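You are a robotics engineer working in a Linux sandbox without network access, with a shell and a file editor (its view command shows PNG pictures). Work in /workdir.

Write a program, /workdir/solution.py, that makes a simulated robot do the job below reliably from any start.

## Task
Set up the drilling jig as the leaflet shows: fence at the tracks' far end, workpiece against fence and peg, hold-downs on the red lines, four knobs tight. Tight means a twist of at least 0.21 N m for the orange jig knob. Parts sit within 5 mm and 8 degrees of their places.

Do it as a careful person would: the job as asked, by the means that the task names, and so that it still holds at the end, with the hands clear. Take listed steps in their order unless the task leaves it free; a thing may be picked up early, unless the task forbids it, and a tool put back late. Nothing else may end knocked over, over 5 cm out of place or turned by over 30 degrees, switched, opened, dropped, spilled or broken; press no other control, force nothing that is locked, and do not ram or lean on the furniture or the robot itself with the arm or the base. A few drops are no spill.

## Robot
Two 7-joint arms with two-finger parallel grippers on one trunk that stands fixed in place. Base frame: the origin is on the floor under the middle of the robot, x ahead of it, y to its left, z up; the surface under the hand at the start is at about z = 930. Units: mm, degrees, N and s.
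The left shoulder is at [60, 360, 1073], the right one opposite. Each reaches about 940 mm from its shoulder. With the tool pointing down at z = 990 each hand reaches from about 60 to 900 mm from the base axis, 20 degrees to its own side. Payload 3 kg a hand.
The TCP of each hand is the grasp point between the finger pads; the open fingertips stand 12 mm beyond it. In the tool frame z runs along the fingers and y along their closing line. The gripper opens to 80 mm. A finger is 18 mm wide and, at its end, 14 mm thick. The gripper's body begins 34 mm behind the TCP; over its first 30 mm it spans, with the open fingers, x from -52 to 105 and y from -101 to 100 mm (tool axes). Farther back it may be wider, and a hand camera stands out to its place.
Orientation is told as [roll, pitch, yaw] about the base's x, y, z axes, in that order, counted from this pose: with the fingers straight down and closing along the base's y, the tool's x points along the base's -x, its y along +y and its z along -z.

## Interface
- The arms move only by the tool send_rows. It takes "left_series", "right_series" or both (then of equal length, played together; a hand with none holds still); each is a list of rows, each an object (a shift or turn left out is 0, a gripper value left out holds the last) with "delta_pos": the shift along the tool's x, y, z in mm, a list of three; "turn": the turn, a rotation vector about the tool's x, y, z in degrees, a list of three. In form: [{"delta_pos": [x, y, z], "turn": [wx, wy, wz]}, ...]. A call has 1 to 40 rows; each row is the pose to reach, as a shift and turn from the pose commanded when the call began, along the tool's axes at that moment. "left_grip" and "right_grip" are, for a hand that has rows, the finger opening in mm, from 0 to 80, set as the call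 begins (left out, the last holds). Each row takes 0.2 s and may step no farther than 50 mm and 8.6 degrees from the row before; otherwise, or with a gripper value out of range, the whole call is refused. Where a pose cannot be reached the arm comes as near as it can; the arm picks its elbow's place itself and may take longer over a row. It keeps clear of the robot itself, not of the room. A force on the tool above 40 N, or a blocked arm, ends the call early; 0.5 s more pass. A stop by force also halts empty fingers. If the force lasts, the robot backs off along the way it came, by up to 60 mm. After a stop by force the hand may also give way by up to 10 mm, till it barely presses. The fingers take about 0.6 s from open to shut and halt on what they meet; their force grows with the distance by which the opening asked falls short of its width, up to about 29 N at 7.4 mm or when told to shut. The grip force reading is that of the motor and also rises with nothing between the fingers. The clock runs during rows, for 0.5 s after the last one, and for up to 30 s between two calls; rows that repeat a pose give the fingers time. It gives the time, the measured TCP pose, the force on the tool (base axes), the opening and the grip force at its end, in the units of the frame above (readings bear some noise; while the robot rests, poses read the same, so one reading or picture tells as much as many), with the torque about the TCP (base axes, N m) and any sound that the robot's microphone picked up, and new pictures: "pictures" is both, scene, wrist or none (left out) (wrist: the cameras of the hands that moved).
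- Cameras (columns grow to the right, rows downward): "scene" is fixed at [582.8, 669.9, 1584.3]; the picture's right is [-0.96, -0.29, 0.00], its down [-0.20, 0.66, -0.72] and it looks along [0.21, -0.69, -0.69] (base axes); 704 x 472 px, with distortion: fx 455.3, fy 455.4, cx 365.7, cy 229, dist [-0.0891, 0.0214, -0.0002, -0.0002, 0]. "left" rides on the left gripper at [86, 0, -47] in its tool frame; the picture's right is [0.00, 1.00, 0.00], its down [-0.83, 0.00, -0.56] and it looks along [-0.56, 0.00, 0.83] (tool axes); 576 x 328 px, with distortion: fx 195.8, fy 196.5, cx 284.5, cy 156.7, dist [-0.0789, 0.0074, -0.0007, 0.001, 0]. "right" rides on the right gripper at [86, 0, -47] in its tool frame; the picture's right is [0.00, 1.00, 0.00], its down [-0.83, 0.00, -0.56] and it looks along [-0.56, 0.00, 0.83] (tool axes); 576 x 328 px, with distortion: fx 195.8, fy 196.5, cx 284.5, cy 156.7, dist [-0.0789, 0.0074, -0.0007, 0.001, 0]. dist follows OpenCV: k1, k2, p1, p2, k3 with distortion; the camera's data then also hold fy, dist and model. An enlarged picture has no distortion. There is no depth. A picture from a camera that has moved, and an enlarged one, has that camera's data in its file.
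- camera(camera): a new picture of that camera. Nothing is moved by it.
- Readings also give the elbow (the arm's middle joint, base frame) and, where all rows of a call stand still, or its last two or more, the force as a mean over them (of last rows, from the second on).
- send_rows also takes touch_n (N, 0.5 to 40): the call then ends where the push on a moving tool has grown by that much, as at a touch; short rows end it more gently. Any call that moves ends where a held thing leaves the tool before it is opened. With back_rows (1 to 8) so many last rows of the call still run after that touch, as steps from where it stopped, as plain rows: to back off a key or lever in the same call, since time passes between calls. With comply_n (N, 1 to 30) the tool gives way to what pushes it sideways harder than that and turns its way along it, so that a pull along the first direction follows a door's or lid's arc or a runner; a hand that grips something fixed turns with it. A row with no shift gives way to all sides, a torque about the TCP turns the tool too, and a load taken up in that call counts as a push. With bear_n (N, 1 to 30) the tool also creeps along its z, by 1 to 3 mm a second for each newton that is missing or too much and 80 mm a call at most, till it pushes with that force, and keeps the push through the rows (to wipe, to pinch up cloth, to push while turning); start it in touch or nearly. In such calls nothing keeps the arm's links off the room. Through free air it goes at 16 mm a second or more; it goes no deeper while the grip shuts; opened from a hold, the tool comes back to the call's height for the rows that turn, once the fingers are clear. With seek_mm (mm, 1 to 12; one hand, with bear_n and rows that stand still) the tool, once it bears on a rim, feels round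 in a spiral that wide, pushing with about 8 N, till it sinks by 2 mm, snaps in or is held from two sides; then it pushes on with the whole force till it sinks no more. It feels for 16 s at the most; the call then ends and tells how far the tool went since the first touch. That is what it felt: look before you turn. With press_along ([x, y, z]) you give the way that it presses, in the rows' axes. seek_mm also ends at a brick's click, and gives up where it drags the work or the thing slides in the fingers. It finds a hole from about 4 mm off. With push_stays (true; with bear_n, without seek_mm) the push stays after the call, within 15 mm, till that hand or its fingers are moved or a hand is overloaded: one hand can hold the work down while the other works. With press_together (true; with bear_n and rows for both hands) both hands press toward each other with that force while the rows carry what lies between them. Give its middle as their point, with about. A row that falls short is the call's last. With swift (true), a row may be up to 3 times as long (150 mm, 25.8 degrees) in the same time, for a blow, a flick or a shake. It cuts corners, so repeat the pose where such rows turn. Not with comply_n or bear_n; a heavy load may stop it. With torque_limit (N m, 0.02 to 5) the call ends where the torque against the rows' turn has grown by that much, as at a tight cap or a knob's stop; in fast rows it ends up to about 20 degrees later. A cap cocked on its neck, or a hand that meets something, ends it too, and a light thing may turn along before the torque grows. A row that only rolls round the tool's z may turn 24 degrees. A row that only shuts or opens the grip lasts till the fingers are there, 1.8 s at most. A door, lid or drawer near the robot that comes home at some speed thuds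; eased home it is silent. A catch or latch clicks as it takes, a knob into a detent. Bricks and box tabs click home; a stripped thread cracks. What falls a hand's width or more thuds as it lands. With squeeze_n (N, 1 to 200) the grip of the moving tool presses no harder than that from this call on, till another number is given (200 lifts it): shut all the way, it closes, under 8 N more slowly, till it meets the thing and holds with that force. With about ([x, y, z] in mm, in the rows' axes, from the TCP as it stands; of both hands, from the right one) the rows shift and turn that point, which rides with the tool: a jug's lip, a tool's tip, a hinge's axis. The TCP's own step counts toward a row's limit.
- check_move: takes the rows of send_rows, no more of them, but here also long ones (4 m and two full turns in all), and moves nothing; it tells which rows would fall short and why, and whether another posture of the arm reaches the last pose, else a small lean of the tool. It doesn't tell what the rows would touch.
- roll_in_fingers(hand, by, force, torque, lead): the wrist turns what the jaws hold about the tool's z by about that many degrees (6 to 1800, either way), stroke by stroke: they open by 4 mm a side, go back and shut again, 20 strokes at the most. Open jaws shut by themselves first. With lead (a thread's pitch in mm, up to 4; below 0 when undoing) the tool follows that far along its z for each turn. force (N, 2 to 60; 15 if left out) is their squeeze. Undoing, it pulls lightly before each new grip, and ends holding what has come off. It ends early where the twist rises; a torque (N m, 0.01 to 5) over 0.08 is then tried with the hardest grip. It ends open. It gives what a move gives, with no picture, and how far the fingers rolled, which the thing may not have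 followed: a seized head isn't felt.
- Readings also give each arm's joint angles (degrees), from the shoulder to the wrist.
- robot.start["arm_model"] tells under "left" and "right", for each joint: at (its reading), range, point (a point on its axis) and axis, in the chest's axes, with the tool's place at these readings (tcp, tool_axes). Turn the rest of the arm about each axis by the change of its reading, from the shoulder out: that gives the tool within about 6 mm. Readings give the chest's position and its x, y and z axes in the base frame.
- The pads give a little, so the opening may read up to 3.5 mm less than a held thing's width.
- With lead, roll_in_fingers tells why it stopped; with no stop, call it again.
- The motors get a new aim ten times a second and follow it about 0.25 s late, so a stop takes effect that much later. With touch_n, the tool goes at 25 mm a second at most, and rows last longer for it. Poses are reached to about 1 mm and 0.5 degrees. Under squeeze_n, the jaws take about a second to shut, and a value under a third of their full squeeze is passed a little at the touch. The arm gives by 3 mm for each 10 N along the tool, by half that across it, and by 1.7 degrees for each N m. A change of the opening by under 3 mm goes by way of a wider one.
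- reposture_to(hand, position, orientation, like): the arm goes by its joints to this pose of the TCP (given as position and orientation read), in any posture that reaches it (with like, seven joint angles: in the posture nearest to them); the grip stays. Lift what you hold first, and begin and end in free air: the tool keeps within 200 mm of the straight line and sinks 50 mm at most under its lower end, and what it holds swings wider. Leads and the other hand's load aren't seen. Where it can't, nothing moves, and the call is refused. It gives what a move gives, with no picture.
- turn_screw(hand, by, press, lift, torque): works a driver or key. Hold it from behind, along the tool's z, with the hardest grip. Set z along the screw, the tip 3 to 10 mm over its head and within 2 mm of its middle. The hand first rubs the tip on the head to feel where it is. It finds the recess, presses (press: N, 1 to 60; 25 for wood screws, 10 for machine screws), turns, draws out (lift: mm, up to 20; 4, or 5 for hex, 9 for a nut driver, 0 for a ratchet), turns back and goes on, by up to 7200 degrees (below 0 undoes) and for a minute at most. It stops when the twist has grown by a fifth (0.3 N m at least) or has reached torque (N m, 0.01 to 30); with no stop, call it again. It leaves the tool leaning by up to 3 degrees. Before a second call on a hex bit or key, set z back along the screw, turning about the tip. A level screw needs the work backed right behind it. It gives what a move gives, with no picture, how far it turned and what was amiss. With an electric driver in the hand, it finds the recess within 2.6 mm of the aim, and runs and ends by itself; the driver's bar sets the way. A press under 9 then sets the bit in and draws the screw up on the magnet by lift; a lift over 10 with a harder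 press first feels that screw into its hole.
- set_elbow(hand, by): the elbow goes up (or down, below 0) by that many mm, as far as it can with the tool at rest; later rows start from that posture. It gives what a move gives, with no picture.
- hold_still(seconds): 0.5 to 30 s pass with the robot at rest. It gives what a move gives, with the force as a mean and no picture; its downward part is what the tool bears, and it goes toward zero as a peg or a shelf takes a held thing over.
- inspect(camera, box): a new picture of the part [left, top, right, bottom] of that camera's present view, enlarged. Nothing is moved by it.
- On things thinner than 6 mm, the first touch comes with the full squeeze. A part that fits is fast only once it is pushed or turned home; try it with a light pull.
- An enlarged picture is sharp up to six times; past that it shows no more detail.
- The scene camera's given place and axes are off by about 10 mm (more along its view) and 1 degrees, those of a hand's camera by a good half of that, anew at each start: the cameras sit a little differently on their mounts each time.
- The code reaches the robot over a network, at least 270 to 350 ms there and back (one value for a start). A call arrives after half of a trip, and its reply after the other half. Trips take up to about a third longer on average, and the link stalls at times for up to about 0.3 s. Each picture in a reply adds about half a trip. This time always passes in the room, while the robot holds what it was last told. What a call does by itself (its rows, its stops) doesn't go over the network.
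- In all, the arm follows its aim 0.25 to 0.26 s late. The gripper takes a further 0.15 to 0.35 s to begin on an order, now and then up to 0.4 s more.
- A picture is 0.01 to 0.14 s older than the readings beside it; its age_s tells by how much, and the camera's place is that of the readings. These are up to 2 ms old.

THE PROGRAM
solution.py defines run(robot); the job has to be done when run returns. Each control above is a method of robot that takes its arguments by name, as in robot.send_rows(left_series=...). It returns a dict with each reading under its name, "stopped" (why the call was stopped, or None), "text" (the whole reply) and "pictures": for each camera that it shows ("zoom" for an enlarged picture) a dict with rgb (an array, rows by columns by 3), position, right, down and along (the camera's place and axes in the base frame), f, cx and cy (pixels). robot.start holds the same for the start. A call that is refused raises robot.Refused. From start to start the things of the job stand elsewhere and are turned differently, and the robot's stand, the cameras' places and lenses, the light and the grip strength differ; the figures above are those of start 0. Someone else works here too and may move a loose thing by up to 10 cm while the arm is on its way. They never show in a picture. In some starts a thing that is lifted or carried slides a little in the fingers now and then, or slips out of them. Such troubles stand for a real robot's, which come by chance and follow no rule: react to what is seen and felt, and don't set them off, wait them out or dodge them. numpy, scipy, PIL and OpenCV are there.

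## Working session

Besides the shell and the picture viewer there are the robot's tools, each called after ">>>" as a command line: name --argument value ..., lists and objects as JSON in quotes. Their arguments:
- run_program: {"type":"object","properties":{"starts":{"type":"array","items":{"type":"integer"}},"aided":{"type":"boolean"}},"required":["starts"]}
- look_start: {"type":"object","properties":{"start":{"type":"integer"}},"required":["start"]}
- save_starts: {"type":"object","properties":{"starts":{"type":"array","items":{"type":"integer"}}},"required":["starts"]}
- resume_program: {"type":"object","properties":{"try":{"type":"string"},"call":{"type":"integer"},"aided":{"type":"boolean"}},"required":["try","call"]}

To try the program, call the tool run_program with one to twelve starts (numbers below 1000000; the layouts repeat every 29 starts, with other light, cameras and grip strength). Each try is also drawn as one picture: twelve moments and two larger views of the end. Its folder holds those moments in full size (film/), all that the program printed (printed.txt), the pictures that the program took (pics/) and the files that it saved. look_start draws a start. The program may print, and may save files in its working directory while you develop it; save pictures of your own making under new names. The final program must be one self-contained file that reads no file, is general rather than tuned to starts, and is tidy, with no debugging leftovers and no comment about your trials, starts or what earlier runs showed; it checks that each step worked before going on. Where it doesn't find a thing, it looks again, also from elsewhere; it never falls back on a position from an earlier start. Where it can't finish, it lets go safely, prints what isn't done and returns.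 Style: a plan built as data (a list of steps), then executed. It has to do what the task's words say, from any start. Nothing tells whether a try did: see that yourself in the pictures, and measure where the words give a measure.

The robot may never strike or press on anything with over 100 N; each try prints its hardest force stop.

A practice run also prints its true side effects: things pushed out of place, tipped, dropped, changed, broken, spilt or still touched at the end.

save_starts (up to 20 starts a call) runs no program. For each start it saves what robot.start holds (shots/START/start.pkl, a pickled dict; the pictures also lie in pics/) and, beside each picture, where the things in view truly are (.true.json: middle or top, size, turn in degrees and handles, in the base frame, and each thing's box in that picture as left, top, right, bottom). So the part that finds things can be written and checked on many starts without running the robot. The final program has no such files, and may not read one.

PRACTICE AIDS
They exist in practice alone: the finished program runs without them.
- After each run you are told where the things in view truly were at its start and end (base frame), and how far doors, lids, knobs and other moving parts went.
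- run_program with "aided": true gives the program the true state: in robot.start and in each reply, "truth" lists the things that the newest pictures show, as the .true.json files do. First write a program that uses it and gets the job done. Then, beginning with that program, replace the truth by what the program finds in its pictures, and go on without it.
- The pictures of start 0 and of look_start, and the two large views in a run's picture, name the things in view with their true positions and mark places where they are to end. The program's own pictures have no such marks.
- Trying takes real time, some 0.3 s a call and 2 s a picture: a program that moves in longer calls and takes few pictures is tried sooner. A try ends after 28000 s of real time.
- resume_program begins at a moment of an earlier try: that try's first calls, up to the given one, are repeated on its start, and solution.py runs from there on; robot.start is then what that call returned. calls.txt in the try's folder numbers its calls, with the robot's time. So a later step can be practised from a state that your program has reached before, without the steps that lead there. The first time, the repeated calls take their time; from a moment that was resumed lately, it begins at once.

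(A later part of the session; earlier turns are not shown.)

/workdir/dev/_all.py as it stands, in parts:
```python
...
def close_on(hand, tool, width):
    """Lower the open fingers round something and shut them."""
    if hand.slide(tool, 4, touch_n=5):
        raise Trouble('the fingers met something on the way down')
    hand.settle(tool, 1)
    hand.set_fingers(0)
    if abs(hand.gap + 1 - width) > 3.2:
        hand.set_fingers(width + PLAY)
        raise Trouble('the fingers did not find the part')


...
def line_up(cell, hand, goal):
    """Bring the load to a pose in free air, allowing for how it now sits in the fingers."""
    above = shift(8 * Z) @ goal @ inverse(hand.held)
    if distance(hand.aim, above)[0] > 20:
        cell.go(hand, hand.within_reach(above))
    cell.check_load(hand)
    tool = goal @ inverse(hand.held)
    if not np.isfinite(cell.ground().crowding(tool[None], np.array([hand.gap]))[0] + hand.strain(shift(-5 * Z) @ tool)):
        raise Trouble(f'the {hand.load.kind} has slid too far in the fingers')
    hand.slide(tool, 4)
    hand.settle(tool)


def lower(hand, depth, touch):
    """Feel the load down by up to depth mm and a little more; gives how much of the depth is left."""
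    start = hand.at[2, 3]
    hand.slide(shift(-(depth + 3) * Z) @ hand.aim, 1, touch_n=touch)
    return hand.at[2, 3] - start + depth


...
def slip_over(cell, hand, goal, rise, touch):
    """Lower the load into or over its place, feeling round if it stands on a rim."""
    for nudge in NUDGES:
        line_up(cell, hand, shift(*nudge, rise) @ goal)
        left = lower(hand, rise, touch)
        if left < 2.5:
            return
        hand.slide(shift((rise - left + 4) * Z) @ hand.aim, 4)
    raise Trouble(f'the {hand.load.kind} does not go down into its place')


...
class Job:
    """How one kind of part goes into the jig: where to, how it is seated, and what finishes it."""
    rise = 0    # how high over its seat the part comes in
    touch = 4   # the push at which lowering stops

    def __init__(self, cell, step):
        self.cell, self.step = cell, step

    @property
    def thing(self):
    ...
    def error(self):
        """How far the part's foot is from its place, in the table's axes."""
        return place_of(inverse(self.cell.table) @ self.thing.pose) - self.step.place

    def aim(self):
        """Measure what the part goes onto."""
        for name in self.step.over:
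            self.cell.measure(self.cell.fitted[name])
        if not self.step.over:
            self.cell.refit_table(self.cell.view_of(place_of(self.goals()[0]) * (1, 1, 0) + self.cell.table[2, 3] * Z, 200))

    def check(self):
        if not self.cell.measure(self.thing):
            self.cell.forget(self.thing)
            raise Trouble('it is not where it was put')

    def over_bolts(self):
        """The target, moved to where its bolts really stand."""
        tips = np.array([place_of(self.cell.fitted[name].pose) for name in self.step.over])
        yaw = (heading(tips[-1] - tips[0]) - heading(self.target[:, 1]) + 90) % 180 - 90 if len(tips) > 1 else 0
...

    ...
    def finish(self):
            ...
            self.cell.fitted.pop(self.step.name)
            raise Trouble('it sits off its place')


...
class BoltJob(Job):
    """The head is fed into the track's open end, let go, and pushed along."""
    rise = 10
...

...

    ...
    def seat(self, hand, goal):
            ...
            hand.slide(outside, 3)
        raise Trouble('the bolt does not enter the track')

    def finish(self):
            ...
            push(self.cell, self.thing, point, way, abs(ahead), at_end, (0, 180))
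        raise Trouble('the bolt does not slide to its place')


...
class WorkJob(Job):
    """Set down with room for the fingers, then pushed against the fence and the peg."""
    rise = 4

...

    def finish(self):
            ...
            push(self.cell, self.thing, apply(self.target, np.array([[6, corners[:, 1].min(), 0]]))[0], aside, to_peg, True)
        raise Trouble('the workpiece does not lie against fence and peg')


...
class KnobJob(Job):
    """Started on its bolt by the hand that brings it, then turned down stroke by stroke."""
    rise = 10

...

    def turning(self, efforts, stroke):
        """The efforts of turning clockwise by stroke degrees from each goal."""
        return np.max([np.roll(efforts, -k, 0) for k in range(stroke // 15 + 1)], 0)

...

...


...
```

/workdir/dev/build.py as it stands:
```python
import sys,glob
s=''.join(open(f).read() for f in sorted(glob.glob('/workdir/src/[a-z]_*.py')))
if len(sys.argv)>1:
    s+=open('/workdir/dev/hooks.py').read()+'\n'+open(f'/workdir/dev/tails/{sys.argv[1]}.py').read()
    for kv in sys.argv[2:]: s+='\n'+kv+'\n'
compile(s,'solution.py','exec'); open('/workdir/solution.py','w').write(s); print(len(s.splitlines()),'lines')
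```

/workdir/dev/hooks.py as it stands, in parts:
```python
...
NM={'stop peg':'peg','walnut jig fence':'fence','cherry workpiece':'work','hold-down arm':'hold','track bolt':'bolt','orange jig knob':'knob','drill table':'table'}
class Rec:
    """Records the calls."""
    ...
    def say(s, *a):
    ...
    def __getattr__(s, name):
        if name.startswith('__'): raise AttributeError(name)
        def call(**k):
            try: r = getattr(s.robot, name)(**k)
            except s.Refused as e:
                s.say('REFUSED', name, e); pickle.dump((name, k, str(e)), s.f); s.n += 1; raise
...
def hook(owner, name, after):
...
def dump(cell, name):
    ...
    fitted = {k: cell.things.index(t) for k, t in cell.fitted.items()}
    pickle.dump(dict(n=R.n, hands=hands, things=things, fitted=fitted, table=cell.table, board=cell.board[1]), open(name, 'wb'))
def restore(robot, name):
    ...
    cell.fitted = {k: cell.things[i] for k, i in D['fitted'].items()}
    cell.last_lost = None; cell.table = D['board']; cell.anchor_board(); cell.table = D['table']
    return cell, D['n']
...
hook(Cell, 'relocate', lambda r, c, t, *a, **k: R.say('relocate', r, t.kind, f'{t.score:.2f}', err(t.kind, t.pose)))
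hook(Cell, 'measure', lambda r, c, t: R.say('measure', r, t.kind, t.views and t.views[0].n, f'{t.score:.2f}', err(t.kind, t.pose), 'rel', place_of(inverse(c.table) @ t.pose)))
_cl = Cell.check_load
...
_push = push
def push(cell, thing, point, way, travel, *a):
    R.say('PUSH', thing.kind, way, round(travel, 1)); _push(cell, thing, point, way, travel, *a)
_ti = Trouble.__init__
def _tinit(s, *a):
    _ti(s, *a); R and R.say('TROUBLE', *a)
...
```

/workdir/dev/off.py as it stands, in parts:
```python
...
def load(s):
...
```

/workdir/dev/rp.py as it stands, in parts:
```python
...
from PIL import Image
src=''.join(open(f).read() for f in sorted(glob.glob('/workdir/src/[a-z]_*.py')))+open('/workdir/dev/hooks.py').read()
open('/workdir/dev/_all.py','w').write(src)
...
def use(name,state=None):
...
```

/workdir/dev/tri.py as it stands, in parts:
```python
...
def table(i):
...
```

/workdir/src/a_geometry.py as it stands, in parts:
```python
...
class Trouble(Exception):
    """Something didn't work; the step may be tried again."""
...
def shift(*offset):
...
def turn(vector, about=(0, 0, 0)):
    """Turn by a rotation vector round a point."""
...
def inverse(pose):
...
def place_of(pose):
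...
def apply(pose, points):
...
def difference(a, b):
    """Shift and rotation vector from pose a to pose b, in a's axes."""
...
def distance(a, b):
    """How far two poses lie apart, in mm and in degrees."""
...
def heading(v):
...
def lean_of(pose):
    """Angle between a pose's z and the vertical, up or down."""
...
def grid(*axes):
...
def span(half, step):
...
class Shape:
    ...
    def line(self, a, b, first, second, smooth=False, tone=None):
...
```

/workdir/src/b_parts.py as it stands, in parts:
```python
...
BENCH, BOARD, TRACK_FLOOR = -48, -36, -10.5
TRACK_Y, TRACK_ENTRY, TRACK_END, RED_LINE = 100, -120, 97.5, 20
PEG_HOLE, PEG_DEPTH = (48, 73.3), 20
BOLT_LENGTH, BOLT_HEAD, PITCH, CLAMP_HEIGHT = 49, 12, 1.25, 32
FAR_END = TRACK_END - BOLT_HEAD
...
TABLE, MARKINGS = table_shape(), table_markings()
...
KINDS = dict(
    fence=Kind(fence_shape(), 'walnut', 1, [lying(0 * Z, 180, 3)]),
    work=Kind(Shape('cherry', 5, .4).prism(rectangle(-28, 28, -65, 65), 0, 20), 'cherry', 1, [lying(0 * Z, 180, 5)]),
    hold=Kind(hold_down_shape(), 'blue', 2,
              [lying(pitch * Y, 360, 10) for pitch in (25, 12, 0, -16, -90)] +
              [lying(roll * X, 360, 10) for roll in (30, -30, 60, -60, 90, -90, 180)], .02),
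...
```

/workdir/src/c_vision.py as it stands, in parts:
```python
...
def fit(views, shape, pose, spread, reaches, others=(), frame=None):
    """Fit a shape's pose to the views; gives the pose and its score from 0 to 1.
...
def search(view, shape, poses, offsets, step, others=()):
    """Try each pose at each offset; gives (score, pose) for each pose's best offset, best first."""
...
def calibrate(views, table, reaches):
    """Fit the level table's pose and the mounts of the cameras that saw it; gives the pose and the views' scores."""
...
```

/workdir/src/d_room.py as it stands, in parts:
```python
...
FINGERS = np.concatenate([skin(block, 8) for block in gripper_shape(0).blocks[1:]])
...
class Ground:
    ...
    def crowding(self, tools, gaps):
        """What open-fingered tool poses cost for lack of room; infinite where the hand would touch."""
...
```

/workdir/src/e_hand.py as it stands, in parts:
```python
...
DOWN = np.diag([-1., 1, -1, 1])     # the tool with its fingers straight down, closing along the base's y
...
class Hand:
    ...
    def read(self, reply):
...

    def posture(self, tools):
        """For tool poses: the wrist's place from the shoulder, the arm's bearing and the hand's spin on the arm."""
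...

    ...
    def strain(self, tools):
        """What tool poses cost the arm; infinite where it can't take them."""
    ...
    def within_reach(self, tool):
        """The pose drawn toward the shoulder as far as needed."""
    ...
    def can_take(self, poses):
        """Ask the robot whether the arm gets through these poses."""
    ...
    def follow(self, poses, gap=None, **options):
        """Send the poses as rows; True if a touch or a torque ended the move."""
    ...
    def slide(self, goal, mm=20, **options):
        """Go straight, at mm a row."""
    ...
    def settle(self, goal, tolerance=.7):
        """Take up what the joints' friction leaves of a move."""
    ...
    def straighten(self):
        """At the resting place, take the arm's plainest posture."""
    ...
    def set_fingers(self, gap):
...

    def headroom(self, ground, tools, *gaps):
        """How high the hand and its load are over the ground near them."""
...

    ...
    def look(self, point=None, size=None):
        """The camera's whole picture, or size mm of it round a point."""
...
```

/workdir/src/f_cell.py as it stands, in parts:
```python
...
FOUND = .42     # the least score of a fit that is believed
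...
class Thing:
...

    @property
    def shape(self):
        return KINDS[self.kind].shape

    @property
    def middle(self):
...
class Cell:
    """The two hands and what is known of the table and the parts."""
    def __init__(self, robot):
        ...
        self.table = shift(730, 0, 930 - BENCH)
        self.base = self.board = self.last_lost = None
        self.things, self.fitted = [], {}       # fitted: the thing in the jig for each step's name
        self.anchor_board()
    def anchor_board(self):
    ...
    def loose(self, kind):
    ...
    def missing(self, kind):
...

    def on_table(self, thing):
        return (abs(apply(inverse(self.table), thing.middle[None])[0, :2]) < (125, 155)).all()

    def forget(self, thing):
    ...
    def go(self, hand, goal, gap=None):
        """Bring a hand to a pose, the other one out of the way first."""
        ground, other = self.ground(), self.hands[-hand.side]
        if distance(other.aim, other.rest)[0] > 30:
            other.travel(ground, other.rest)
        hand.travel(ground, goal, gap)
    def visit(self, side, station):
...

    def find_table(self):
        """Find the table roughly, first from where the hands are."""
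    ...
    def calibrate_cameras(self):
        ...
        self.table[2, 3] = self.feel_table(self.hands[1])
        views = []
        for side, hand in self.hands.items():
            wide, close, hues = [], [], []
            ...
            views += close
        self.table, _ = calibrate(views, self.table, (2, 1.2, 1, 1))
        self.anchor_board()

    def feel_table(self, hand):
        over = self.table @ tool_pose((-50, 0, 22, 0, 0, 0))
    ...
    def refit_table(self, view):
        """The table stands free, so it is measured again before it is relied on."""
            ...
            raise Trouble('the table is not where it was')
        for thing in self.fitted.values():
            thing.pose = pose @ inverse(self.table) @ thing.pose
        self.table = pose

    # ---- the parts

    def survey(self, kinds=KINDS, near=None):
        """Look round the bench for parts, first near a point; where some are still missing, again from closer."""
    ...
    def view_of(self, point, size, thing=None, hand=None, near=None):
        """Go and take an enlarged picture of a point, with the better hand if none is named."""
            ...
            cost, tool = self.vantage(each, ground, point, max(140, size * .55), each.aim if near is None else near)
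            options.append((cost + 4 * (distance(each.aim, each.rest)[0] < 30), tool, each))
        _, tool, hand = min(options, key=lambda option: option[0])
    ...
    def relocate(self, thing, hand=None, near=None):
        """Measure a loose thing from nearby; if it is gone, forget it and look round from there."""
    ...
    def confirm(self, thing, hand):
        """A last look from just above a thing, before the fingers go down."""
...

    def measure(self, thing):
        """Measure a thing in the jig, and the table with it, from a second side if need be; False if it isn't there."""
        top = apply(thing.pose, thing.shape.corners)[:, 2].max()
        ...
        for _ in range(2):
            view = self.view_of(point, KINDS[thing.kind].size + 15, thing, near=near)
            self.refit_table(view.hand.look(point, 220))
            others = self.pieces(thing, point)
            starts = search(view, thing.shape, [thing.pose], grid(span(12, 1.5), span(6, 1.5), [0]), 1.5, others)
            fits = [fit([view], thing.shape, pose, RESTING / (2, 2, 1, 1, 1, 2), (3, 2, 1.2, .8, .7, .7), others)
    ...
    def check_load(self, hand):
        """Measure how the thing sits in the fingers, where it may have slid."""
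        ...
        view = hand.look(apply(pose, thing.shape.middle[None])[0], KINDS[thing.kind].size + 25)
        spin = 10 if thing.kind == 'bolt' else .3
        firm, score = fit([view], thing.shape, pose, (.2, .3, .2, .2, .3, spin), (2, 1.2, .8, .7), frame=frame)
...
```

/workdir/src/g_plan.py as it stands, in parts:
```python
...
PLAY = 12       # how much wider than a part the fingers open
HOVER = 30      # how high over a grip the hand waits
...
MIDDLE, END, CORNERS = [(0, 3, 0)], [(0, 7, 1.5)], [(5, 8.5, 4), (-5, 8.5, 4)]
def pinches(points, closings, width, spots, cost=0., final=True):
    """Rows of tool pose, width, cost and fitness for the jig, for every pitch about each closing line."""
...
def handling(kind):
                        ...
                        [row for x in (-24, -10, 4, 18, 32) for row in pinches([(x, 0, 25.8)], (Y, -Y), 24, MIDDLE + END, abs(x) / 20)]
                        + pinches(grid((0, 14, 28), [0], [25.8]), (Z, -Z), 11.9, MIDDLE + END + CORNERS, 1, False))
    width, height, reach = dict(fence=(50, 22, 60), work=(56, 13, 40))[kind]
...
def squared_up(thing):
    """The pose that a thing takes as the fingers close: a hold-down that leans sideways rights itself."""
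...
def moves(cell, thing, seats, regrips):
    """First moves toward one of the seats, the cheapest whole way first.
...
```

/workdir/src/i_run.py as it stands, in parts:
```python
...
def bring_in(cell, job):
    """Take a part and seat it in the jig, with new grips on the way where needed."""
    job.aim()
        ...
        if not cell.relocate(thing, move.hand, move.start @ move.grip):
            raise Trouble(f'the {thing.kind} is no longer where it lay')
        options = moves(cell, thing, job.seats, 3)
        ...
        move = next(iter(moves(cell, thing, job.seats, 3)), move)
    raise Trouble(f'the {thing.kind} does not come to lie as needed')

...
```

```bash
cd /workdir
cat > src/h_skills.py <<'E'


# ---------------------------------------------------------------- taking, setting down and pushing

# Where to try next if a part stands on a rim: along the pads, and along their closing line.
NUDGES = [(0, 0), (1.2, 0), (-1.2, 0), (0, 0), (0, 1.2), (0, -1.2), (2.4, 0), (-2.4, 0),
          (1.6, 1.6), (-1.6, -1.6), (1.6, -1.6), (-1.6, 1.6)]


def close_on(hand, tool, width):
    """Lower the open fingers round something and shut them."""
    if hand.slide(tool, 4, touch_n=5):
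        raise Trouble('the fingers met something on the way down')
    hand.settle(tool, 1)
    hand.set_fingers(0)
    if abs(hand.gap + 1 - width) > 3.2:
        hand.set_fingers(width + PLAY)
        raise Trouble('the fingers did not find the part')


def pick(cell, thing, move):
    hand = move.hand
    cell.go(hand, shift(HOVER * Z) @ move.start @ move.grip, move.width + PLAY)
    cell.confirm(thing, hand)
    close_on(hand, squared_up(thing) @ move.grip, move.width)
    x, _, z, _, pitch, _ = difference(hand.at, squared_up(thing) @ move.grip)
    hand.source = hand.at
    hand.load, hand.held = thing, shift(x, 0, z) @ turn(pitch * Y) @ inverse(move.grip)


def comes_up(hand, touch=9):
    """Lift the load a little; False if something holds it."""
    return not hand.slide(shift(6 * Z) @ hand.aim, 1.5, touch_n=touch)


def release(hand):
    thing, thing.pose, thing.views = hand.load, hand.at @ hand.held, []
    hand.load = None
    hand.set_fingers(hand.gap + 1 + PLAY)


def line_up(cell, hand, goal, nudge=(0, 0)):
    """Bring the load to a pose in free air, allowing for how it now sits in the fingers."""
    above = shift(8 * Z) @ goal @ inverse(hand.held)
    if distance(hand.aim, above)[0] > 20:
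        cell.go(hand, hand.within_reach(above))
    cell.check_load(hand)
    tool = goal @ inverse(hand.held)
    tool = shift(nudge[0] * np.cross(tool[:3, 1], Z) + nudge[1] * tool[:3, 1]) @ tool
    if not np.isfinite(cell.ground().crowding(tool[None], np.array([hand.gap]))[0] + hand.strain(shift(-5 * Z) @ tool)):
        raise Trouble(f'the {hand.load.kind} has slid too far in the fingers')
    hand.slide(tool, 4)
    hand.settle(tool)


def lower(hand, depth, touch):
    """Feel the load down by up to depth mm and a little more; gives how much of the depth is left."""
    start = hand.at[2, 3]
    hand.slide(shift(-(depth + 3) * Z) @ hand.aim, 1 if depth < 30 else 1.25, touch_n=touch)
    return hand.at[2, 3] - start + depth


def set_down(cell, hand, goal):
    line_up(cell, hand, shift(4 * Z) @ goal)
    lower(hand, 4, 2.5)
    release(hand)


def put_back(cell, hand):
    """Set the load down where it was taken from; if it is held fast, let go of it."""
    if comes_up(hand):
        tool = squared_up(hand.load) @ inverse(hand.held)
        if not np.isfinite(hand.costs(cell.ground(), tool[None], hand.gap + PLAY)[0]):
            tool = hand.source
        cell.go(hand, hand.within_reach(shift(15 * Z) @ tool))
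        lower(hand, 13, 2.5)
    release(hand)


def slip_over(cell, hand, goal, rise, touch):
    """Lower the load into or over its place, feeling round if it stands on a rim."""
    for nudge in NUDGES:
        line_up(cell, hand, shift(rise * Z) @ goal, nudge)
        left = lower(hand, rise, touch)
        if left < 2.5:
            return
        hand.slide(shift((rise - left + 2) * Z) @ hand.aim, 4)
    raise Trouble(f'the {hand.load.kind} does not go down into its place')


def pusher(cell, thing, point, way, travel, twists):
    """The hand and the pose in which its shut fingertips meet a thing over a point at its foot; None without room."""
    ground, aside, top = cell.ground(thing), np.cross(Z, way), apply(thing.pose, thing.shape.corners)[:, 2].max()
    tools, rises = [], []
    for twist, forward, sideways, rise in grid(twists, (0, 10, 20, 30, 40), span(30, 15), (2.6, 7, 12)):
        tool = turn(sideways * way - forward * aside) @ turn((heading(way) + twist) * Z) @ DOWN
        tool[2, 3] = point[2] + rise - apply(tool, FINGERS)[:, 2].min()
        tips = apply(tool, FINGERS)
        tips = tips[tips[:, 2] < top]
        if len(tips):
            lead = tips[tips @ way > (tips @ way).max() - 1.5]
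            tools.append(shift((point - lead.mean(0) + way / 2) * (1, 1, 0)) @ tool)
            rises.append(lead[:, 2].min() - point[2])
    tools, options = np.array(tools), []
    path = np.array([shift(along * way) @ tools for along in np.linspace(-9, travel + 2, 6)])
    for hand in cell.hands.values():
        costs = hand.costs(ground, path, 0).max(0) + hand.costs(cell.ground(), path[0], 0) / 4 + np.array(rises) / 3
        options.append((costs.min() + 2 * hand.parked, hand, tools[costs.argmin()]))
    cost, hand, tool = min(options, key=lambda option: option[0])
    return (hand, tool) if np.isfinite(cost) else None


def push(cell, thing, point, way, travel, to_stop=False, twists=(0, 90, 180, 270)):
    """Push a thing by travel mm, or on till it stops; False if there is no room for the hand."""
    hand, tool = pusher(cell, thing, point, way, travel, twists) or (None, None)
    if hand is None:
        return False
    start = shift(-9 * way) @ tool
    cell.go(hand, hand.within_reach(shift(12 * Z) @ start), 0)
    if hand.slide(start, 3, touch_n=4):
        raise Trouble('the fingers met something on the way down')
    hand.settle(start, 1.2)
    if not hand.slide(shift((travel - 4) * way) @ tool, 4, touch_n=5):
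        hand.slide(shift((travel + 3 * to_stop) * way) @ tool, .5, touch_n=3)
    thing.pose, thing.views = shift(max((place_of(hand.at) - place_of(tool)) @ way, 0) * way) @ thing.pose, []
    hand.slide(shift(4 * (Z - way)) @ hand.aim, 3)
    return True


def make_room(cell, thing):
    """Push a thing that the fingers can't get round to where they can; False if there is no way."""
    grips, ground = handling(thing.kind), cell.ground(thing)
    points = apply(thing.pose, thing.shape.edges[:, 0])
    middle, along = points.mean(0), heading(np.linalg.svd((points - points.mean(0))[:, :2], full_matrices=False)[2][0])
    for travel, angle in grid((30, 45, 70, 100), (0, 180, 90, 270)):
        way, aside = turn((along + angle) * Z)[:3, :2].T
        free = ground.above(points + np.linspace(4, travel, 12)[:, None, None] * way, -1).min() > -2
        if free and np.isfinite(grips.efforts(cell.hands.values(), ground, [shift(travel * way) @ thing.pose], HOVER)).any():
            back = ((points - middle) @ way)[abs((points - middle) @ aside) < 10].min()
            if push(cell, thing, np.r_[(middle + back * way)[:2], points[:, 2].min()], way, travel):
                return True
    return False
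E
cat > src/i_jobs.py <<'E'


# ---------------------------------------------------------------- the jobs

class Job:
    """How one kind of part goes into the jig: where to, how it is seated, and what finishes it."""
    rise = 0    # how high over its seat the part comes in
    touch = 4   # the push at which lowering stops

    def __init__(self, cell, step):
        self.cell, self.step = cell, step

    @property
    def thing(self):
        return self.cell.fitted[self.step.name]

    @property
    def target(self):
        return self.cell.table @ shift(self.step.place) @ turn(self.step.yaw * Z)

    @property
    def way(self):
        """The direction of the tracks."""
        return self.cell.table[:3, 0]

    @property
    def error(self):
        """How far the part's foot is from its place, in the table's axes."""
        return place_of(inverse(self.cell.table) @ self.thing.pose) - self.step.place

    def do(self):
        if self.step.name not in self.cell.fitted:
            self.aim()
            self.bring_in(*self.choose())
        self.finish()

    def aim(self):
        """Measure what the part goes onto."""
        for name in self.step.over:
            self.cell.measure(self.cell.fitted[name])
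        if not self.step.over:
            self.cell.refit_table(self.cell.view_of(place_of(self.goals()[0]) * (1, 1, 0) + self.cell.table[2, 3] * Z, 200))

    def choose(self):
        """The loose part to bring in and the first move for it: one that is in the way, else the easiest."""
        def rank(thing):
            direct = moves(self.cell, thing, self.seats, 0)
            return not self.cell.in_the_way(thing), direct[0].cost if direct else np.inf

        for thing in sorted(self.cell.loose(self.step.kind), key=rank):
            for move in moves(self.cell, thing, self.seats, 3)[:1]:
                return thing, move
        for thing in self.cell.loose(self.step.kind):
            if self.cell.relocate(thing) and make_room(self.cell, thing) and self.cell.relocate(thing):
                for move in moves(self.cell, thing, self.seats, 3)[:1]:
                    return thing, move
        raise Trouble(f'there is no {self.step.kind} that can be taken')

    def bring_in(self, thing, move):
        """Take a part and seat it in the jig, with new grips on the way where needed."""
        cell = self.cell
        for _ in range(6):
            if not cell.relocate(thing, move.hand, move.start @ move.grip):
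                raise Trouble(f'the {thing.kind} is no longer where it lay')
            move = first_possible(moves(cell, thing, self.seats, 3))
            pick(cell, thing, move)
            if not comes_up(move.hand):
                release(move.hand)
                if np.linalg.norm((place_of(thing.pose) - place_of(self.target))[:2]) > 6:
                    raise Trouble(f'the {thing.kind} does not come up')
                return self.adopt(thing)
            if move.final:
                return self.put_in(thing, move)
            set_down(cell, move.hand, move.goal)
            move = next(iter(moves(cell, thing, self.seats, 3)), move)
        raise Trouble(f'the {thing.kind} does not come to lie as needed')

    def put_in(self, thing, move):
        """Seat the load and let go. If it slips out right there, it may have fallen into place."""
        hand = move.hand
        try:
            self.seat(hand, move.goal)
        except Trouble:
            if hand.gap > 3 or np.linalg.norm(place_of(hand.at @ hand.held) - place_of(move.goal)) > self.rise + 30:
                raise
        release(hand)
        self.adopt(thing)

    def adopt(self, thing):
        """Count a thing as in the jig, where it stands upright and at its place's height."""
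        x, y, z = place_of(thing.pose)
        thing.pose = shift(x, y, self.seat_height(z)) @ turn(heading(thing.pose[:, 0]) * Z)
        self.cell.fitted[self.step.name] = thing

    def seat_height(self, felt):
        return self.target[2, 3]

    def check(self):
        if not self.cell.measure(self.thing):
            self.cell.forget(self.thing)
            raise Trouble('it is not where it was put')

    def over_bolts(self):
        """The target, moved to where its bolts really stand."""
        tips = np.array([place_of(self.cell.fitted[name].pose) for name in self.step.over])
        yaw = (heading(tips[-1] - tips[0]) - heading(self.target[:, 1]) + 90) % 180 - 90 if len(tips) > 1 else 0
        return shift((tips.mean(0) - place_of(self.target)) * (1, 1, 0)) @ self.target @ turn(yaw * Z)

    def goals(self):
        return [self.over_bolts() @ turn(yaw * Z) for yaw in (0, 180)]

    def efforts(self, ground, poses):
        return handling(self.step.kind).efforts(self.cell.hands.values(), ground, poses, self.rise)

    def seats(self, ground):
        return self.goals(), self.efforts(ground, self.goals())

    def seat(self, hand, goal):
        """Slip the part over its bolts, and take them along the tracks if they stand off their places."""
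        slip_over(self.cell, hand, goal, self.rise, self.touch)
        ahead = (place_of(self.target) - place_of(hand.at @ hand.held)) @ self.way
        if self.step.over and abs(ahead) > 1.5:
            hand.slide(shift(ahead * self.way) @ hand.aim, .5, touch_n=4)

    def finish(self):
        self.check()
        askew = (heading(self.thing.pose[:, 0]) - heading(self.target[:, 0]) + 90) % 180 - 90
        if np.linalg.norm(self.error[:2]) > 3.5 or (abs(askew) > 5 and self.step.over):
            self.cell.fitted.pop(self.step.name)
            raise Trouble('it sits off its place')


class PegJob(Job):
    rise, touch = PEG_DEPTH + 3, 6

    def goals(self):
        ends = np.eye(4), turn(180 * X, about=KINDS['peg'].shape.middle)
        return [self.target @ turn(yaw * Z) @ end for yaw in range(0, 360, 30) for end in ends]


class BoltJob(Job):
    """The head is fed into the track's open end, let go, and pushed along."""
    rise = 10
    OUTSIDE, INSIDE = TRACK_ENTRY - BOLT_HEAD - 5, -90

    def goals(self):
        entry = self.cell.table @ shift(self.OUTSIDE, self.step.place[1], TRACK_FLOOR + 2.5)
        return [entry @ turn(yaw * Z) for yaw in (0, 180)]

    def seats(self, ground):
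        goals = self.goals()
        inside = [shift((self.INSIDE - self.OUTSIDE) * self.way - 2.5 * Z) @ goal for goal in goals]
        blocked = ground.above(apply(goals[0], KINDS['bolt'].shape.corners), 2).min() < 1
        return goals, np.maximum(self.efforts(ground, goals), self.efforts(ground, inside)) + (np.inf if blocked else 0)

    def seat(self, hand, goal):
        for nudge in (0, 0, 1.2, -1.2, 2.4, -2.4):
            line_up(self.cell, hand, shift(nudge * np.cross(Z, self.way)) @ goal)
            outside = hand.aim
            hand.slide(shift((self.INSIDE - self.OUTSIDE) * self.way) @ outside, 1.5, touch_n=6)
            if (place_of(hand.at) - place_of(outside)) @ self.way > 2 * BOLT_HEAD + 3:
                lower(hand, 2.5, 2)
                return
            hand.slide(outside, 3)
        raise Trouble('the bolt does not enter the track')

    def check(self):
        """Measure the bolt; if it isn't where it should be, look along the whole track."""
        if self.cell.measure(self.thing):
            return
        for x in range(-90, int(self.step.place[0]) + 30, 60):
            self.thing.pose = self.cell.table @ shift(x, *self.step.place[1:])
            if self.cell.measure(self.thing, 33):
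                return
        self.cell.forget(self.thing)
        raise Trouble('it is not in the track')

    def finish(self):
        for _ in range(5):
            self.check()
            ahead = -self.error[0]
            if abs(ahead) < 1.5:
                return
            way = np.sign(ahead) * self.way
            point = place_of(self.thing.pose) - 3.9 * way - TRACK_FLOOR * Z
            if not push(self.cell, self.thing, point, way, abs(ahead), self.step.place[0] == FAR_END, (0, 180)):
                break
        raise Trouble('the bolt does not slide to its place')


class FenceJob(Job):
    rise, touch = BOLT_LENGTH + TRACK_FLOOR + 4, 2.5


class WorkJob(Job):
    """Set down with room for the fingers, then pushed against the fence and the peg."""
    rise = 4
    HALF = np.array([28, 65])

    def goals(self):
        return [self.target @ shift(-34, -3, 0) @ turn(yaw * Z) for yaw in (0, 180)]

    def finish(self):
        way, aside = self.target[:3, :2].T
        for _ in range(6):
            self.check()
            corners = apply(inverse(self.target) @ self.thing.pose, self.thing.shape.corners)
            fence = apply(inverse(self.target), place_of(self.cell.fitted[self.step.against].pose)[None])[0, 0] - 25
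            (x, y, _), low = corners.mean(0), corners.min(0)
            to_fence, to_peg = fence - self.HALF[0] - x, -self.HALF[1] - low[1]
            if to_peg < -1.5:
                point, direction, travel = (x, y + self.HALF[1], 0), -aside, 3 - to_peg
            elif fence - 2 * self.HALF[0] - low[0] > 1.2:
                point, direction, travel = (x - self.HALF[0], y, 0), way, to_fence
            elif to_peg > .8:
                point, direction, travel = (x + 6, low[1], 0), aside, to_peg
            else:
                return
            if not push(self.cell, self.thing, apply(self.target, np.array([point]))[0], direction, travel, to_peg >= -1.5):
                break
        raise Trouble('the workpiece does not lie against fence and peg')


class HoldDownJob(Job):
    rise = BOLT_LENGTH + TRACK_FLOOR - 20 + 4

    def goals(self):
        return [self.over_bolts()]


class KnobJob(Job):
    """Started on its bolt by the hand that brings it, then turned down stroke by stroke."""
    rise = 10
    WIDTH, TIGHT = 30.8, .32        # TIGHT leaves a margin over the twist asked for
    STROKES = {240: 0, 180: 1, 120: 3, 60: 9}    # degrees, and what the slower turning costs

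    def goals(self):
        return [self.over_bolts() @ turn(-yaw * Z) for yaw in range(0, 360, 15)]

    def turning(self, efforts, stroke):
        """The efforts of turning clockwise by stroke degrees from each goal."""
        return np.max([np.roll(efforts, -k, 0) for k in range(stroke // 15 + 1)], 0)

    def seats(self, ground):
        return self.goals(), self.turning(self.efforts(ground, self.goals()), 90)

    def seat_height(self, felt):
        return max(felt, self.target[2, 3])

    def wind(self, hand, axis, degrees, step, lead=PITCH, **options):
        """Turn the hand clockwise round an upright axis, sinking with the thread."""
        angles = np.linspace(0, degrees, int(np.ceil(abs(degrees) / step)) + 1)
        poses = [shift(-lead * angle / 360 * Z) @ turn(-angle * Z, axis) @ hand.aim for angle in angles]
        return hand.follow(poses, swift=step > 8, **options)

    def seat(self, hand, goal):
        """Set the knob on the bolt's tip, turn it, and pull to feel that the thread has taken."""
        for nudge in NUDGES:
            line_up(self.cell, hand, shift(self.rise * Z) @ goal, nudge)
            lower(hand, 4, 2.5)
            self.wind(hand, place_of(hand.at @ hand.held), 90, 8)
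            low = hand.aim
            if not comes_up(hand, 3.5):
                hand.slide(low, 2)
                return
        raise Trouble('the knob does not take on the thread')

    def best_stroke(self):
        """The hand, its pose at a stroke's start, and the stroke's length."""
        grips, hands = handling('knob'), list(self.cell.hands.values())
        poses = [self.thing.pose @ turn(-yaw * Z) for yaw in range(0, 360, 15)]
        efforts = grips.efforts(hands, self.cell.ground(self.thing), [shift(-6 * Z) @ pose for pose in poses], 12)
        efforts += np.where(grips.final, grips.costs, np.inf)
        costs = np.array([self.turning(efforts, stroke + 15)[0] + cost for stroke, cost in self.STROKES.items()])
        if not np.isfinite(costs.min()):
            raise Trouble('there is no room to turn the knob')
        stroke, hand, grip = np.unravel_index(costs.argmin(), costs.shape)
        return hands[hand], self.thing.pose @ grips.tools[grip], list(self.STROKES)[stroke]

    def finish(self):
        self.check()
        knob, seat = self.thing, self.target[2, 3]
        knob.pose = shift(np.clip(-self.error[0], -.8, .8) * self.way) @ knob.pose
        hand, tool, stroke = self.best_stroke()
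        self.cell.go(hand, hand.within_reach(shift(HOVER * Z) @ tool), self.WIDTH + PLAY)
        close_on(hand, tool, self.WIDTH)
        try:
            self.turn_down(hand, stroke)
            self.tighten(hand)
        finally:
            hand.set_fingers(self.WIDTH + PLAY)
        knob.pose = shift((seat - knob.pose[2, 3]) * Z) @ knob.pose

    def turn_down(self, hand, stroke):
        """Turn till the knob resists, which it must do at its seat and not before."""
        knob = self.thing
        for _ in range(2700 // stroke):
            height = knob.pose[2, 3] - self.target[2, 3]
            lead = PITCH * (height > 0)
            if self.wind(hand, place_of(knob.pose), stroke, 17, lead, gap=0, torque_limit=.15):
                if height > 3:
                    raise Trouble('the knob is stiff before it is down')
                return
            if hand.gap < self.WIDTH - 5:
                break
            knob.pose = shift(-lead * stroke / 360 * Z) @ knob.pose
            self.wind(hand, place_of(knob.pose), -stroke, 24, 0, gap=self.WIDTH + PLAY)
        self.cell.forget(knob)
        raise Trouble('the knob is not on its thread')

    def tighten(self, hand):
        for _ in range(12):
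            tight = np.mean([hand.feel_twist() for _ in range(4)]) > self.TIGHT
            self.wind(hand, place_of(self.thing.pose), 6, 3, 0)
            if tight:
                return
        raise Trouble('the knob does not get tight')


class TableJob(Job):
    """Where the fence's place is out of reach, the table is drawn nearer by its peg, and put back later."""

    def is_needed(self):
        if any(self.step.place):
            fence = FenceJob(self.cell, next(step for step in PLAN if step.kind == 'fence'))
            self.cell.table_drawn |= not np.isfinite(fence.seats(self.cell.ground())[1]).any()
        return self.cell.table_drawn

    def do(self):
        cell, peg = self.cell, self.cell.fitted[self.step.against]
        wanted = apply(cell.board[1], np.array([(*PEG_HOLE, 0)]) + self.step.place)[0]
        for _ in range(4 * self.is_needed()):
            cell.measure(peg)
            offset = (wanted - place_of(peg.pose)) * (1, 1, 0)
            if np.linalg.norm(offset) < 3:
                return
            goal = shift(offset) @ peg.pose
            strains = np.array([[hand.strain(goal @ handling('peg').tools) for hand in cell.hands.values()]])
            move = first_possible(moves(cell, peg, lambda ground: ([goal], strains), 0))
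            hand = move.hand
            pick(cell, peg, move)
            hand.load = None
            try:
                hand.slide(shift(1.02 * offset) @ hand.aim, 3, touch_n=22)
            finally:
                hand.set_fingers(move.width + PLAY)
                cell.move_table(shift((place_of(hand.at) - place_of(hand.source)) * (1, 1, 0)) @ cell.table)
            cell.find_table()
E
git mv 2>/dev/null; rm src/i_run.py
cat > src/j_run.py <<'E'


# ---------------------------------------------------------------- the plan

@dataclass
class Step:
    name: str
    job: type
    kind: str
    place: tuple        # the part's foot in the table's frame
    yaw: float = 0
    over: tuple = ()    # the bolts that it goes over
    against: str = ''


PLAN = [
    Step('stop peg', PegJob, 'peg', (*PEG_HOLE, -PEG_DEPTH)),
    Step('left fence bolt', BoltJob, 'bolt', (FAR_END, TRACK_Y, TRACK_FLOOR)),
    Step('right fence bolt', BoltJob, 'bolt', (FAR_END, -TRACK_Y, TRACK_FLOOR)),
    Step('table within reach', TableJob, 'table', (-50, 0, 0), against='stop peg'),
    Step('fence', FenceJob, 'fence', (FAR_END, 0, 0), over=('left fence bolt', 'right fence bolt')),
    Step('right fence knob', KnobJob, 'knob', (FAR_END, -TRACK_Y, CLAMP_HEIGHT), over=('right fence bolt',)),
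    Step('left fence knob', KnobJob, 'knob', (FAR_END, TRACK_Y, CLAMP_HEIGHT), over=('left fence bolt',)),
    Step('table back in its place', TableJob, 'table', (0, 0, 0), against='stop peg'),
    Step('left clamp bolt', BoltJob, 'bolt', (RED_LINE, TRACK_Y, TRACK_FLOOR)),
    Step('right clamp bolt', BoltJob, 'bolt', (RED_LINE, -TRACK_Y, TRACK_FLOOR)),
    Step('workpiece', WorkJob, 'work', (32.5, .3, 0), against='fence'),
    Step('left hold-down', HoldDownJob, 'hold', (RED_LINE, TRACK_Y, 0), -90, over=('left clamp bolt',)),
    Step('right hold-down', HoldDownJob, 'hold', (RED_LINE, -TRACK_Y, 0), 90, over=('right clamp bolt',)),
    Step('right clamp knob', KnobJob, 'knob', (RED_LINE, -TRACK_Y, CLAMP_HEIGHT), over=('right clamp bolt',)),
    Step('left clamp knob', KnobJob, 'knob', (RED_LINE, TRACK_Y, CLAMP_HEIGHT), over=('left clamp bolt',))]
ATTEMPTS = 8


def empty_hands(cell):
    for hand in cell.hands.values():
        if hand.load and hand.gap > 3:
            try:
                put_back(cell, hand)
            except Trouble as trouble:
                print(f'putting back: {trouble}')
        if hand.load:
            hand.load.pose = shift((place_of(hand.source) + place_of(hand.at)) / 2)
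            cell.forget(hand.load)
            hand.load = None


def park(cell):
    for hand in cell.hands.values():
        hand.travel(cell.ground(), hand.rest)


def recover(cell, thorough):
    """Empty the hands and look for what has gone missing; if that didn't help, start the arms and the table afresh."""
    empty_hands(cell)
    if thorough:
        park(cell)
        for hand in cell.hands.values():
            hand.straighten()
        cell.find_table()
    cell.survey([kind for kind in KINDS if cell.missing(kind)], cell.last_lost)


def persist(cell, name, action):
    """Do something till it works."""
    for attempt in range(ATTEMPTS):
        try:
            if attempt and cell.calibrated:
                recover(cell, attempt % 2 == 0)
            return action()
        except (Trouble, cell.refusal) as trouble:
            print(f'{name}: {trouble}')
    raise Trouble(f'{name} failed {ATTEMPTS} times')


def run(robot):
    cell, undone = Cell(robot), list(PLAN)
    try:
        persist(cell, 'calibration', cell.calibrate_cameras)
        persist(cell, 'survey', cell.survey)
        while undone:
            persist(cell, undone[0].name, undone[0].job(cell, undone[0]).do)
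            undone.pop(0)
    except Trouble as trouble:
        print(f'giving up: {trouble}')
    for tidy in (empty_hands, park):
        try:
            tidy(cell)
        except (Trouble, robot.Refused) as trouble:
            print(f'at the end: {trouble}')
    print('not done: ' + ', '.join(step.name for step in undone) if undone else 'the jig is set up')
E
python3 - <<'E'
p='/workdir/src/e_hand.py'; s=open(p).read()
s=s.replace('''    def posture(self, tools):''','''    @property
    def parked(self):
        return distance(self.aim, self.rest)[0] < 30

    def posture(self, tools):''')
s=s.replace('''    def headroom(self''','''    def feel_twist(self):
        """The torque with which something resists a clockwise turn."""
        self.read(self.robot.hold_still(seconds=.5))
        return self.moment[2]

    def headroom(self''')
open(p,'w').write(s)
p='/workdir/src/g_plan.py'; s=open(p).read()
s=s.replace('''                        + pinches(grid((0, 14, 28), [0], [25.8]), (Z, -Z)''','''                        + pinches(grid((-24, 4, 32), [0], [28]), (Y, -Y), 24, END, 4)
                        + pinches(grid((0, 14, 28), [0], [25.8]), (Z, -Z)''')
s+='''

def first_possible(options):
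    """The first of the moves that the robot itself finds within its reach."""
    for move in options:
        if move.hand.can_take([move.start @ move.grip, move.goal @ move.grip]):
            return move
    raise Trouble('no hand gets at it')
'''
open(p,'w').write(s)
p='/workdir/src/f_cell.py'; s=open(p).read()
s=s.replace('''        self.base = self.board = self.last_lost = None
''','''        self.refusal, self.calibrated, self.table_drawn = robot.Refused, False, False
        self.base = self.board = self.last_lost = None
''')
s=s.replace('''    def on_table(self, thing):
        return (abs(apply(inverse(self.table), thing.middle[None])[0, :2]) < (125, 155)).all()
''','''    def in_the_way(self, thing):
        """Whether a thing lies on the table or just in front of it."""
        x, y, _ = apply(inverse(self.table), thing.middle[None])[0]
        return -205 < x < 125 and abs(y) < 165
''')
s=s.replace("        if distance(other.aim, other.rest)[0] > 30:\n","        if not other.parked:\n")
s=s.replace("4 * (distance(each.aim, each.rest)[0] < 30)","4 * each.parked")
old=s[s.index("    def find_table(self):"):s.index("        views = []\n        for side, hand in self.hands.items():")]
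new='''    def move_table(self, pose):
        """Note a new pose of the table, and of what is on it."""
        for thing in self.fitted.values():
            thing.pose, thing.views = pose @ inverse(self.table) @ thing.pose, []
        self.table = pose

    def find_table(self):
        """Search for the table, the first time from where the hands are."""
        poses = [self.table @ turn(yaw * Z) for yaw in span(24, 4)]
        stations = [None] * (not self.calibrated) + [(-190, 40, 155, 0, 0, 0), (-60, 120, 155, -180, 25, 0)]
        for station, side in itertools.product(stations, self.hands):
            view = (self.visit(side, station) if station else self.hands[side]).look()
            spread = (30, 30, .01, .01, .01, 5) if self.calibrated else (30, 30, 20, 1, 1, 5)
            fits = [fit([view], TABLE, pose, spread, (12, 8, 6, 4, 3, 2))
                    for _, pose in search(view, TABLE, poses, grid(span(160, 6), span(200, 6), [0]), 6)[:2]]
            pose, score = max(fits, key=lambda result: result[1], default=(None, 0))
            if score > FOUND / (1 + .4 * len(self.fitted) ** .3):
                return self.move_table(shift(*pose[:2, 3], self.table[2, 3]) @ turn(heading(pose[:, 0]) * Z))
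        raise Trouble('the table is not in sight')

    def calibrate_cameras(self):
        """Find the table, feel how high it is, and look at it from several sides with each hand."""
        self.find_table()
        self.anchor_board()
        self.table[2, 3] = self.feel_table(self.hands[1])
'''
s=s.replace(old,new)
s=s.replace('''        self.table, _ = calibrate(views, self.table, (2, 1.2, 1, 1))
        self.anchor_board()
''','''        self.table, _ = calibrate(views, self.table, (2, 1.2, 1, 1))
        self.anchor_board()
        self.calibrated = True
''')
s=s.replace('''        for thing in self.fitted.values():
            thing.pose = pose @ inverse(self.table) @ thing.pose
        self.table = pose

    # ---- the parts''','''        self.move_table(pose)

    # ---- the parts''')
s=s.replace('''    def measure(self, thing):
        """Measure a thing in the jig, and the table with it, from a second side if need be; False if it isn't there."""''','''    def measure(self, thing, reach=12):
        """Measure a thing in the jig, and the table with it, from a second side if need be; False if it isn't there."""''')
s=s.replace("KINDS[thing.kind].size + 15, thing, near=near)","KINDS[thing.kind].size + reach, thing, near=near)")
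s=s.replace("grid(span(12, 1.5), span(6, 1.5), [0]), 1.5, others)","grid(span(reach, 1.5), span(6, 1.5), [0]), 1.5, others)")
old=s[s.index("        spin = 10 if thing.kind == 'bolt'"):]
new='''        spin = 10 if thing.kind == 'bolt' else .1
        firm, score = fit([view], thing.shape, pose, (.02, .02, .02, .02, .3, spin), (2, 1.2, .8, .7), frame=frame)
        slid, better = fit([view], thing.shape, pose, (4, .3, 4, .3, 8, spin), (8, 6, 4, 3, 2, 1.2, .8, .7, .7), frame=frame)
        far = np.linalg.norm(apply(slid, thing.shape.corners) - apply(firm, thing.shape.corners), axis=1).max() > 2.5
        hand.held = inverse(hand.at) @ (slid if better > score + (.04 if far else .15) else firm)
        return score, better
'''
s=s.replace(old,new)
open(p,'w').write(s)
p='/workdir/dev/hooks.py'; s=open(p).read()
s=s.replace("cell.last_lost = None;","cell.last_lost = None; cell.refusal = robot.Refused; cell.calibrated = True; cell.table_drawn = D.get('drawn', False);")
s=s.replace("table=cell.table, board","drawn=cell.table_drawn, table=cell.table, board")
s=s.replace("hook(Cell, 'measure', lambda r, c, t:","hook(Cell, 'measure', lambda r, c, t, *a:")
s=s.replace('''def push(cell, thing, point, way, travel, *a):
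    R.say('PUSH', thing.kind, way, round(travel, 1)); _push(cell, thing, point, way, travel, *a)''','''def push(cell, thing, point, way, travel, *a):
    R.say('PUSH', thing.kind, way, round(travel, 1)); return _push(cell, thing, point, way, travel, *a)
hook(Hand, 'feel_twist', lambda r, h: R.say('twist', r))
hook(KnobJob, 'best_stroke', lambda r, j: R.say('STROKE', r[0].name, r[2], 'lean', round(lean_of(r[1]))))''')
open(p,'w').write(s)
E
cat > dev/tails/steps.py <<'E'
FROM, FIRST, LAST, STATE = None, 0, 15, None
def run(robot):
    global R
    R = Rec(robot); done = []
    try:
        if FROM:
            cell, R.n = restore(R, f'/workdir/runs/{FROM}/state{FIRST if STATE is None else STATE}.pkl')
        else:
            cell = Cell(R); persist(cell, 'calibration', cell.calibrate_cameras); persist(cell, 'survey', cell.survey); dump(cell, 'state0.pkl')
        for k in range(FIRST, LAST):
            R.say('=== STEP', k, PLAN[k].name)
            persist(cell, PLAN[k].name, PLAN[k].job(cell, PLAN[k]).do); dump(cell, f'state{k+1}.pkl'); done.append((k + 1, R.n))
        park(cell)
    except Exception:
        R.say(traceback.format_exc()); print(traceback.format_exc()[-250:])
    R.say('DONE', done); print(done[-1:], round(time.time()-R.t0))
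E
cat > dev/t14.py <<'E'
"""plan offline: all steps with ideal placement"""
import rp,sys,time
from rp import *
def desc(m,cell):
    return f"{m.hand.name[0]}{m.cost:.0f} L{lean_of(m.start@m.grip):.0f}>{lean_of(m.goal@m.grip):.0f}"+('' if m.final else f" stage(T{np.degrees(np.arccos(np.clip(m.goal[2,2],-1,1))):.0f})")
def fake_push(cell, thing, point, way, travel, to_stop=False, twists=(0,90,180,270)):
    r=pusher(cell,thing,point,way,travel,twists)
    o.append(f'push({travel:.0f} h{heading(way):.0f} '+(f'{r[0].name[0]} L{lean_of(r[1]):.0f})' if r else 'NOROOM)'))
    if r: thing.pose=shift(travel*way)@thing.pose
    return bool(r)
rp.push=fake_push
Cell.relocate=lambda *a,**k:True; Cell.measure=lambda *a,**k:True
for n in sys.argv[1:]:
    r,cell=use(n,'state0'); r.quiet=True; out=[]; t0=time.time()
    for step in PLAN:
        job=step.job(cell,step); o=[]
        if step.kind=='table':
            if job.is_needed():
                peg=cell.fitted['stop peg']; off=(apply(cell.board[1], np.array([(*PEG_HOLE, 0)]) + step.place)[0]-place_of(peg.pose))*(1,1,0); goal=shift(off)@peg.pose
                strains = np.array([[hand.strain(goal @ handling('peg').tools) for hand in cell.hands.values()]])
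                m=moves(cell,peg,lambda g:([goal],strains),0); out.append('table: '+(desc(m[0],cell) if m else 'FAIL'))
                cell.move_table(shift(off)@turn(4*Z*-np.sign(off[0]),place_of(peg.pose))@cell.table)
            continue
        try:
            thing,m=job.choose()
            for k in range(6):
                o.append(desc(m,cell)); thing.pose=m.goal
                if m.final: break
                m=moves(cell,thing,job.seats,3)[0]
            job.adopt(thing)
            if step.kind=='bolt': thing.pose=cell.table@shift(-90,*step.place[1:])
            if step.kind=='knob': thing.pose=shift(6.3*Z)@thing.pose; h,t,s=job.best_stroke(); o.append(f'turn {h.name[0]}{s} L{lean_of(t):.0f}')
            else: job.finish()
        except (Trouble,IndexError) as e:
            o.append('FAIL '+str(e)); thing=cell.fitted.get(step.name) or (cell.loose(step.kind) or [Thing(step.kind,None,[],1)])[0]
        thing.pose=job.target; cell.fitted[step.name]=thing
        out.append(step.kind+': '+', '.join(o))
    print(n,round(time.time()-t0),' | '.join(out),flush=True)
E
cd dev; (python3 t14.py 014_start5 014_start2 & python3 t14.py 013_start13 014_start3; wait) 2>&1 | tail -20
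```

```text
013_start13 42 peg: l2 L20>20 | bolt: l0 L0>0, push(176 h-0 l L15) | bolt: l0 L0>0, push(175 h-0 l L18) | fence: push(30 h0 l L0), l27 L10>10 stage(T0), l5 L10>10 | knob: r1 L10>10, turn r60 L10 | knob: l1 L10>10, turn l240 L0 | bolt: l1 L10>10, push(110 h-0 l L0) | bolt: l1 L10>10, push(110 h-0 l L10) | work: r6 L0>0, push(34 h-0 l L0), push(3 h90 r L0) | hold: r15 L4>4 stage(T16), l3 L6>10 | hold: FAIL there is no hold that can be taken | knob: r0 L0>0, turn r240 L0 | knob: r7 L30>30, turn l240 L0
014_start5 47 peg: l1 L10>10 | bolt: r0 L0>0, push(176 h0 l L10) | bolt: l0 L0>0, push(176 h0 r L10) | table: l1 L10>10 | fence: l8 L20>20 | knob: r1 L10>10, turn r60 L10 | knob: r13 L0>0 stage(T0), l1 L10>10, turn l120 L10 | table: l9 L10>10 | bolt: l0 L0>0, push(110 h0 l L0) | bolt: l0 L0>0, push(110 h0 r L0) | work: r8 L10>10, push(34 h0 l L10), push(3 h90 r L10) | hold: l2 L3>10 | hold: r2 L5>10 | knob: r0 L0>0, turn r180 L0 | knob: r76 L0>0 stage(T180), r61 L50>40 stage(T90), l28 L60>30 stage(T0), l0 L0>0, turn l240 L0
014_start2 20 peg: l1 L10>10 | bolt: r0 L0>0, push(176 h-0 l L10) | bolt: l0 L0>0, push(176 h-0 r L0) | fence: r8 L20>20 | knob: r0 L0>0, turn r180 L0 | knob: r7 L30>30, turn l60 L20 | bolt: l0 L0>0, push(110 h-0 l L0) | bolt: l1 L10>10, push(110 h-0 l L18) | work: r4 L0>0, push(34 h-0 l L0), push(3 h90 r L0) | hold: l6 L14>20 | hold: r4 L2>10 | knob: r0 L0>0, turn r180 L0 | knob: r1 L10>10, turn l180 L0
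014_start3 27 peg: l0 L0>0 | bolt: l0 L0>0, push(175 h0 l L0) | bolt: l0 L0>0, push(175 h0 l L10) | fence: l5 L10>10 | knob: r2 L20>20, turn r60 L20 | knob: l6 L10>10, turn l240 L0 | bolt: l0 L0>0, push(110 h0 l L0) | bolt: l0 L0>0, push(110 h0 l L0) | work: l4 L0>0, push(34 h0 l L0), push(3 h90 l L0) | hold: r16 L3>4 stage(T16), l3 L4>20 | hold: r2 L1>10 | knob: r0 L0>0, turn l240 L0 | knob: l30 L40>50 stage(T0), l0 L0>0, turn l180 L0
```

```bash
cd /workdir; python3 - <<'E'
p='/workdir/dev/hooks.py'; s=open(p).read()
s=s.replace("        def call(**k):\n            try: r =","        def call(**k):\n            if s.clock > LIMIT: raise RuntimeError('dev time limit')\n            try: r =")
s=s.replace("class Rec:","LIMIT = 2400\nclass Rec:")
open(p,'w').write(s)
E
cat > dev/sm.sh <<'E'
#!/bin/bash
# summary of runs: step times and troubles
for r in "$@"; do for d in /workdir/runs/${r}*; do echo "== $(basename $d)"; grep -aE "STEP|TROUBLE|REFUSED|Error|DONE" $d/log.txt | sed -E 's/\[([0-9]+) ([0-9]+)s\] === STEP ([0-9]+).*/S\3@\1:\2/; s/ DONE.*/ END/; s/TROUBLE/!/; s/\(left hand\)|\(right hand\)//; s/; the commanded.*//; s/\(the readings.*//' | cut -c1-130 | tr '\n' ' '; echo; done; done
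E
chmod +x dev/sm.sh; python3 dev/build.py steps
```

```text
1983 lines
```

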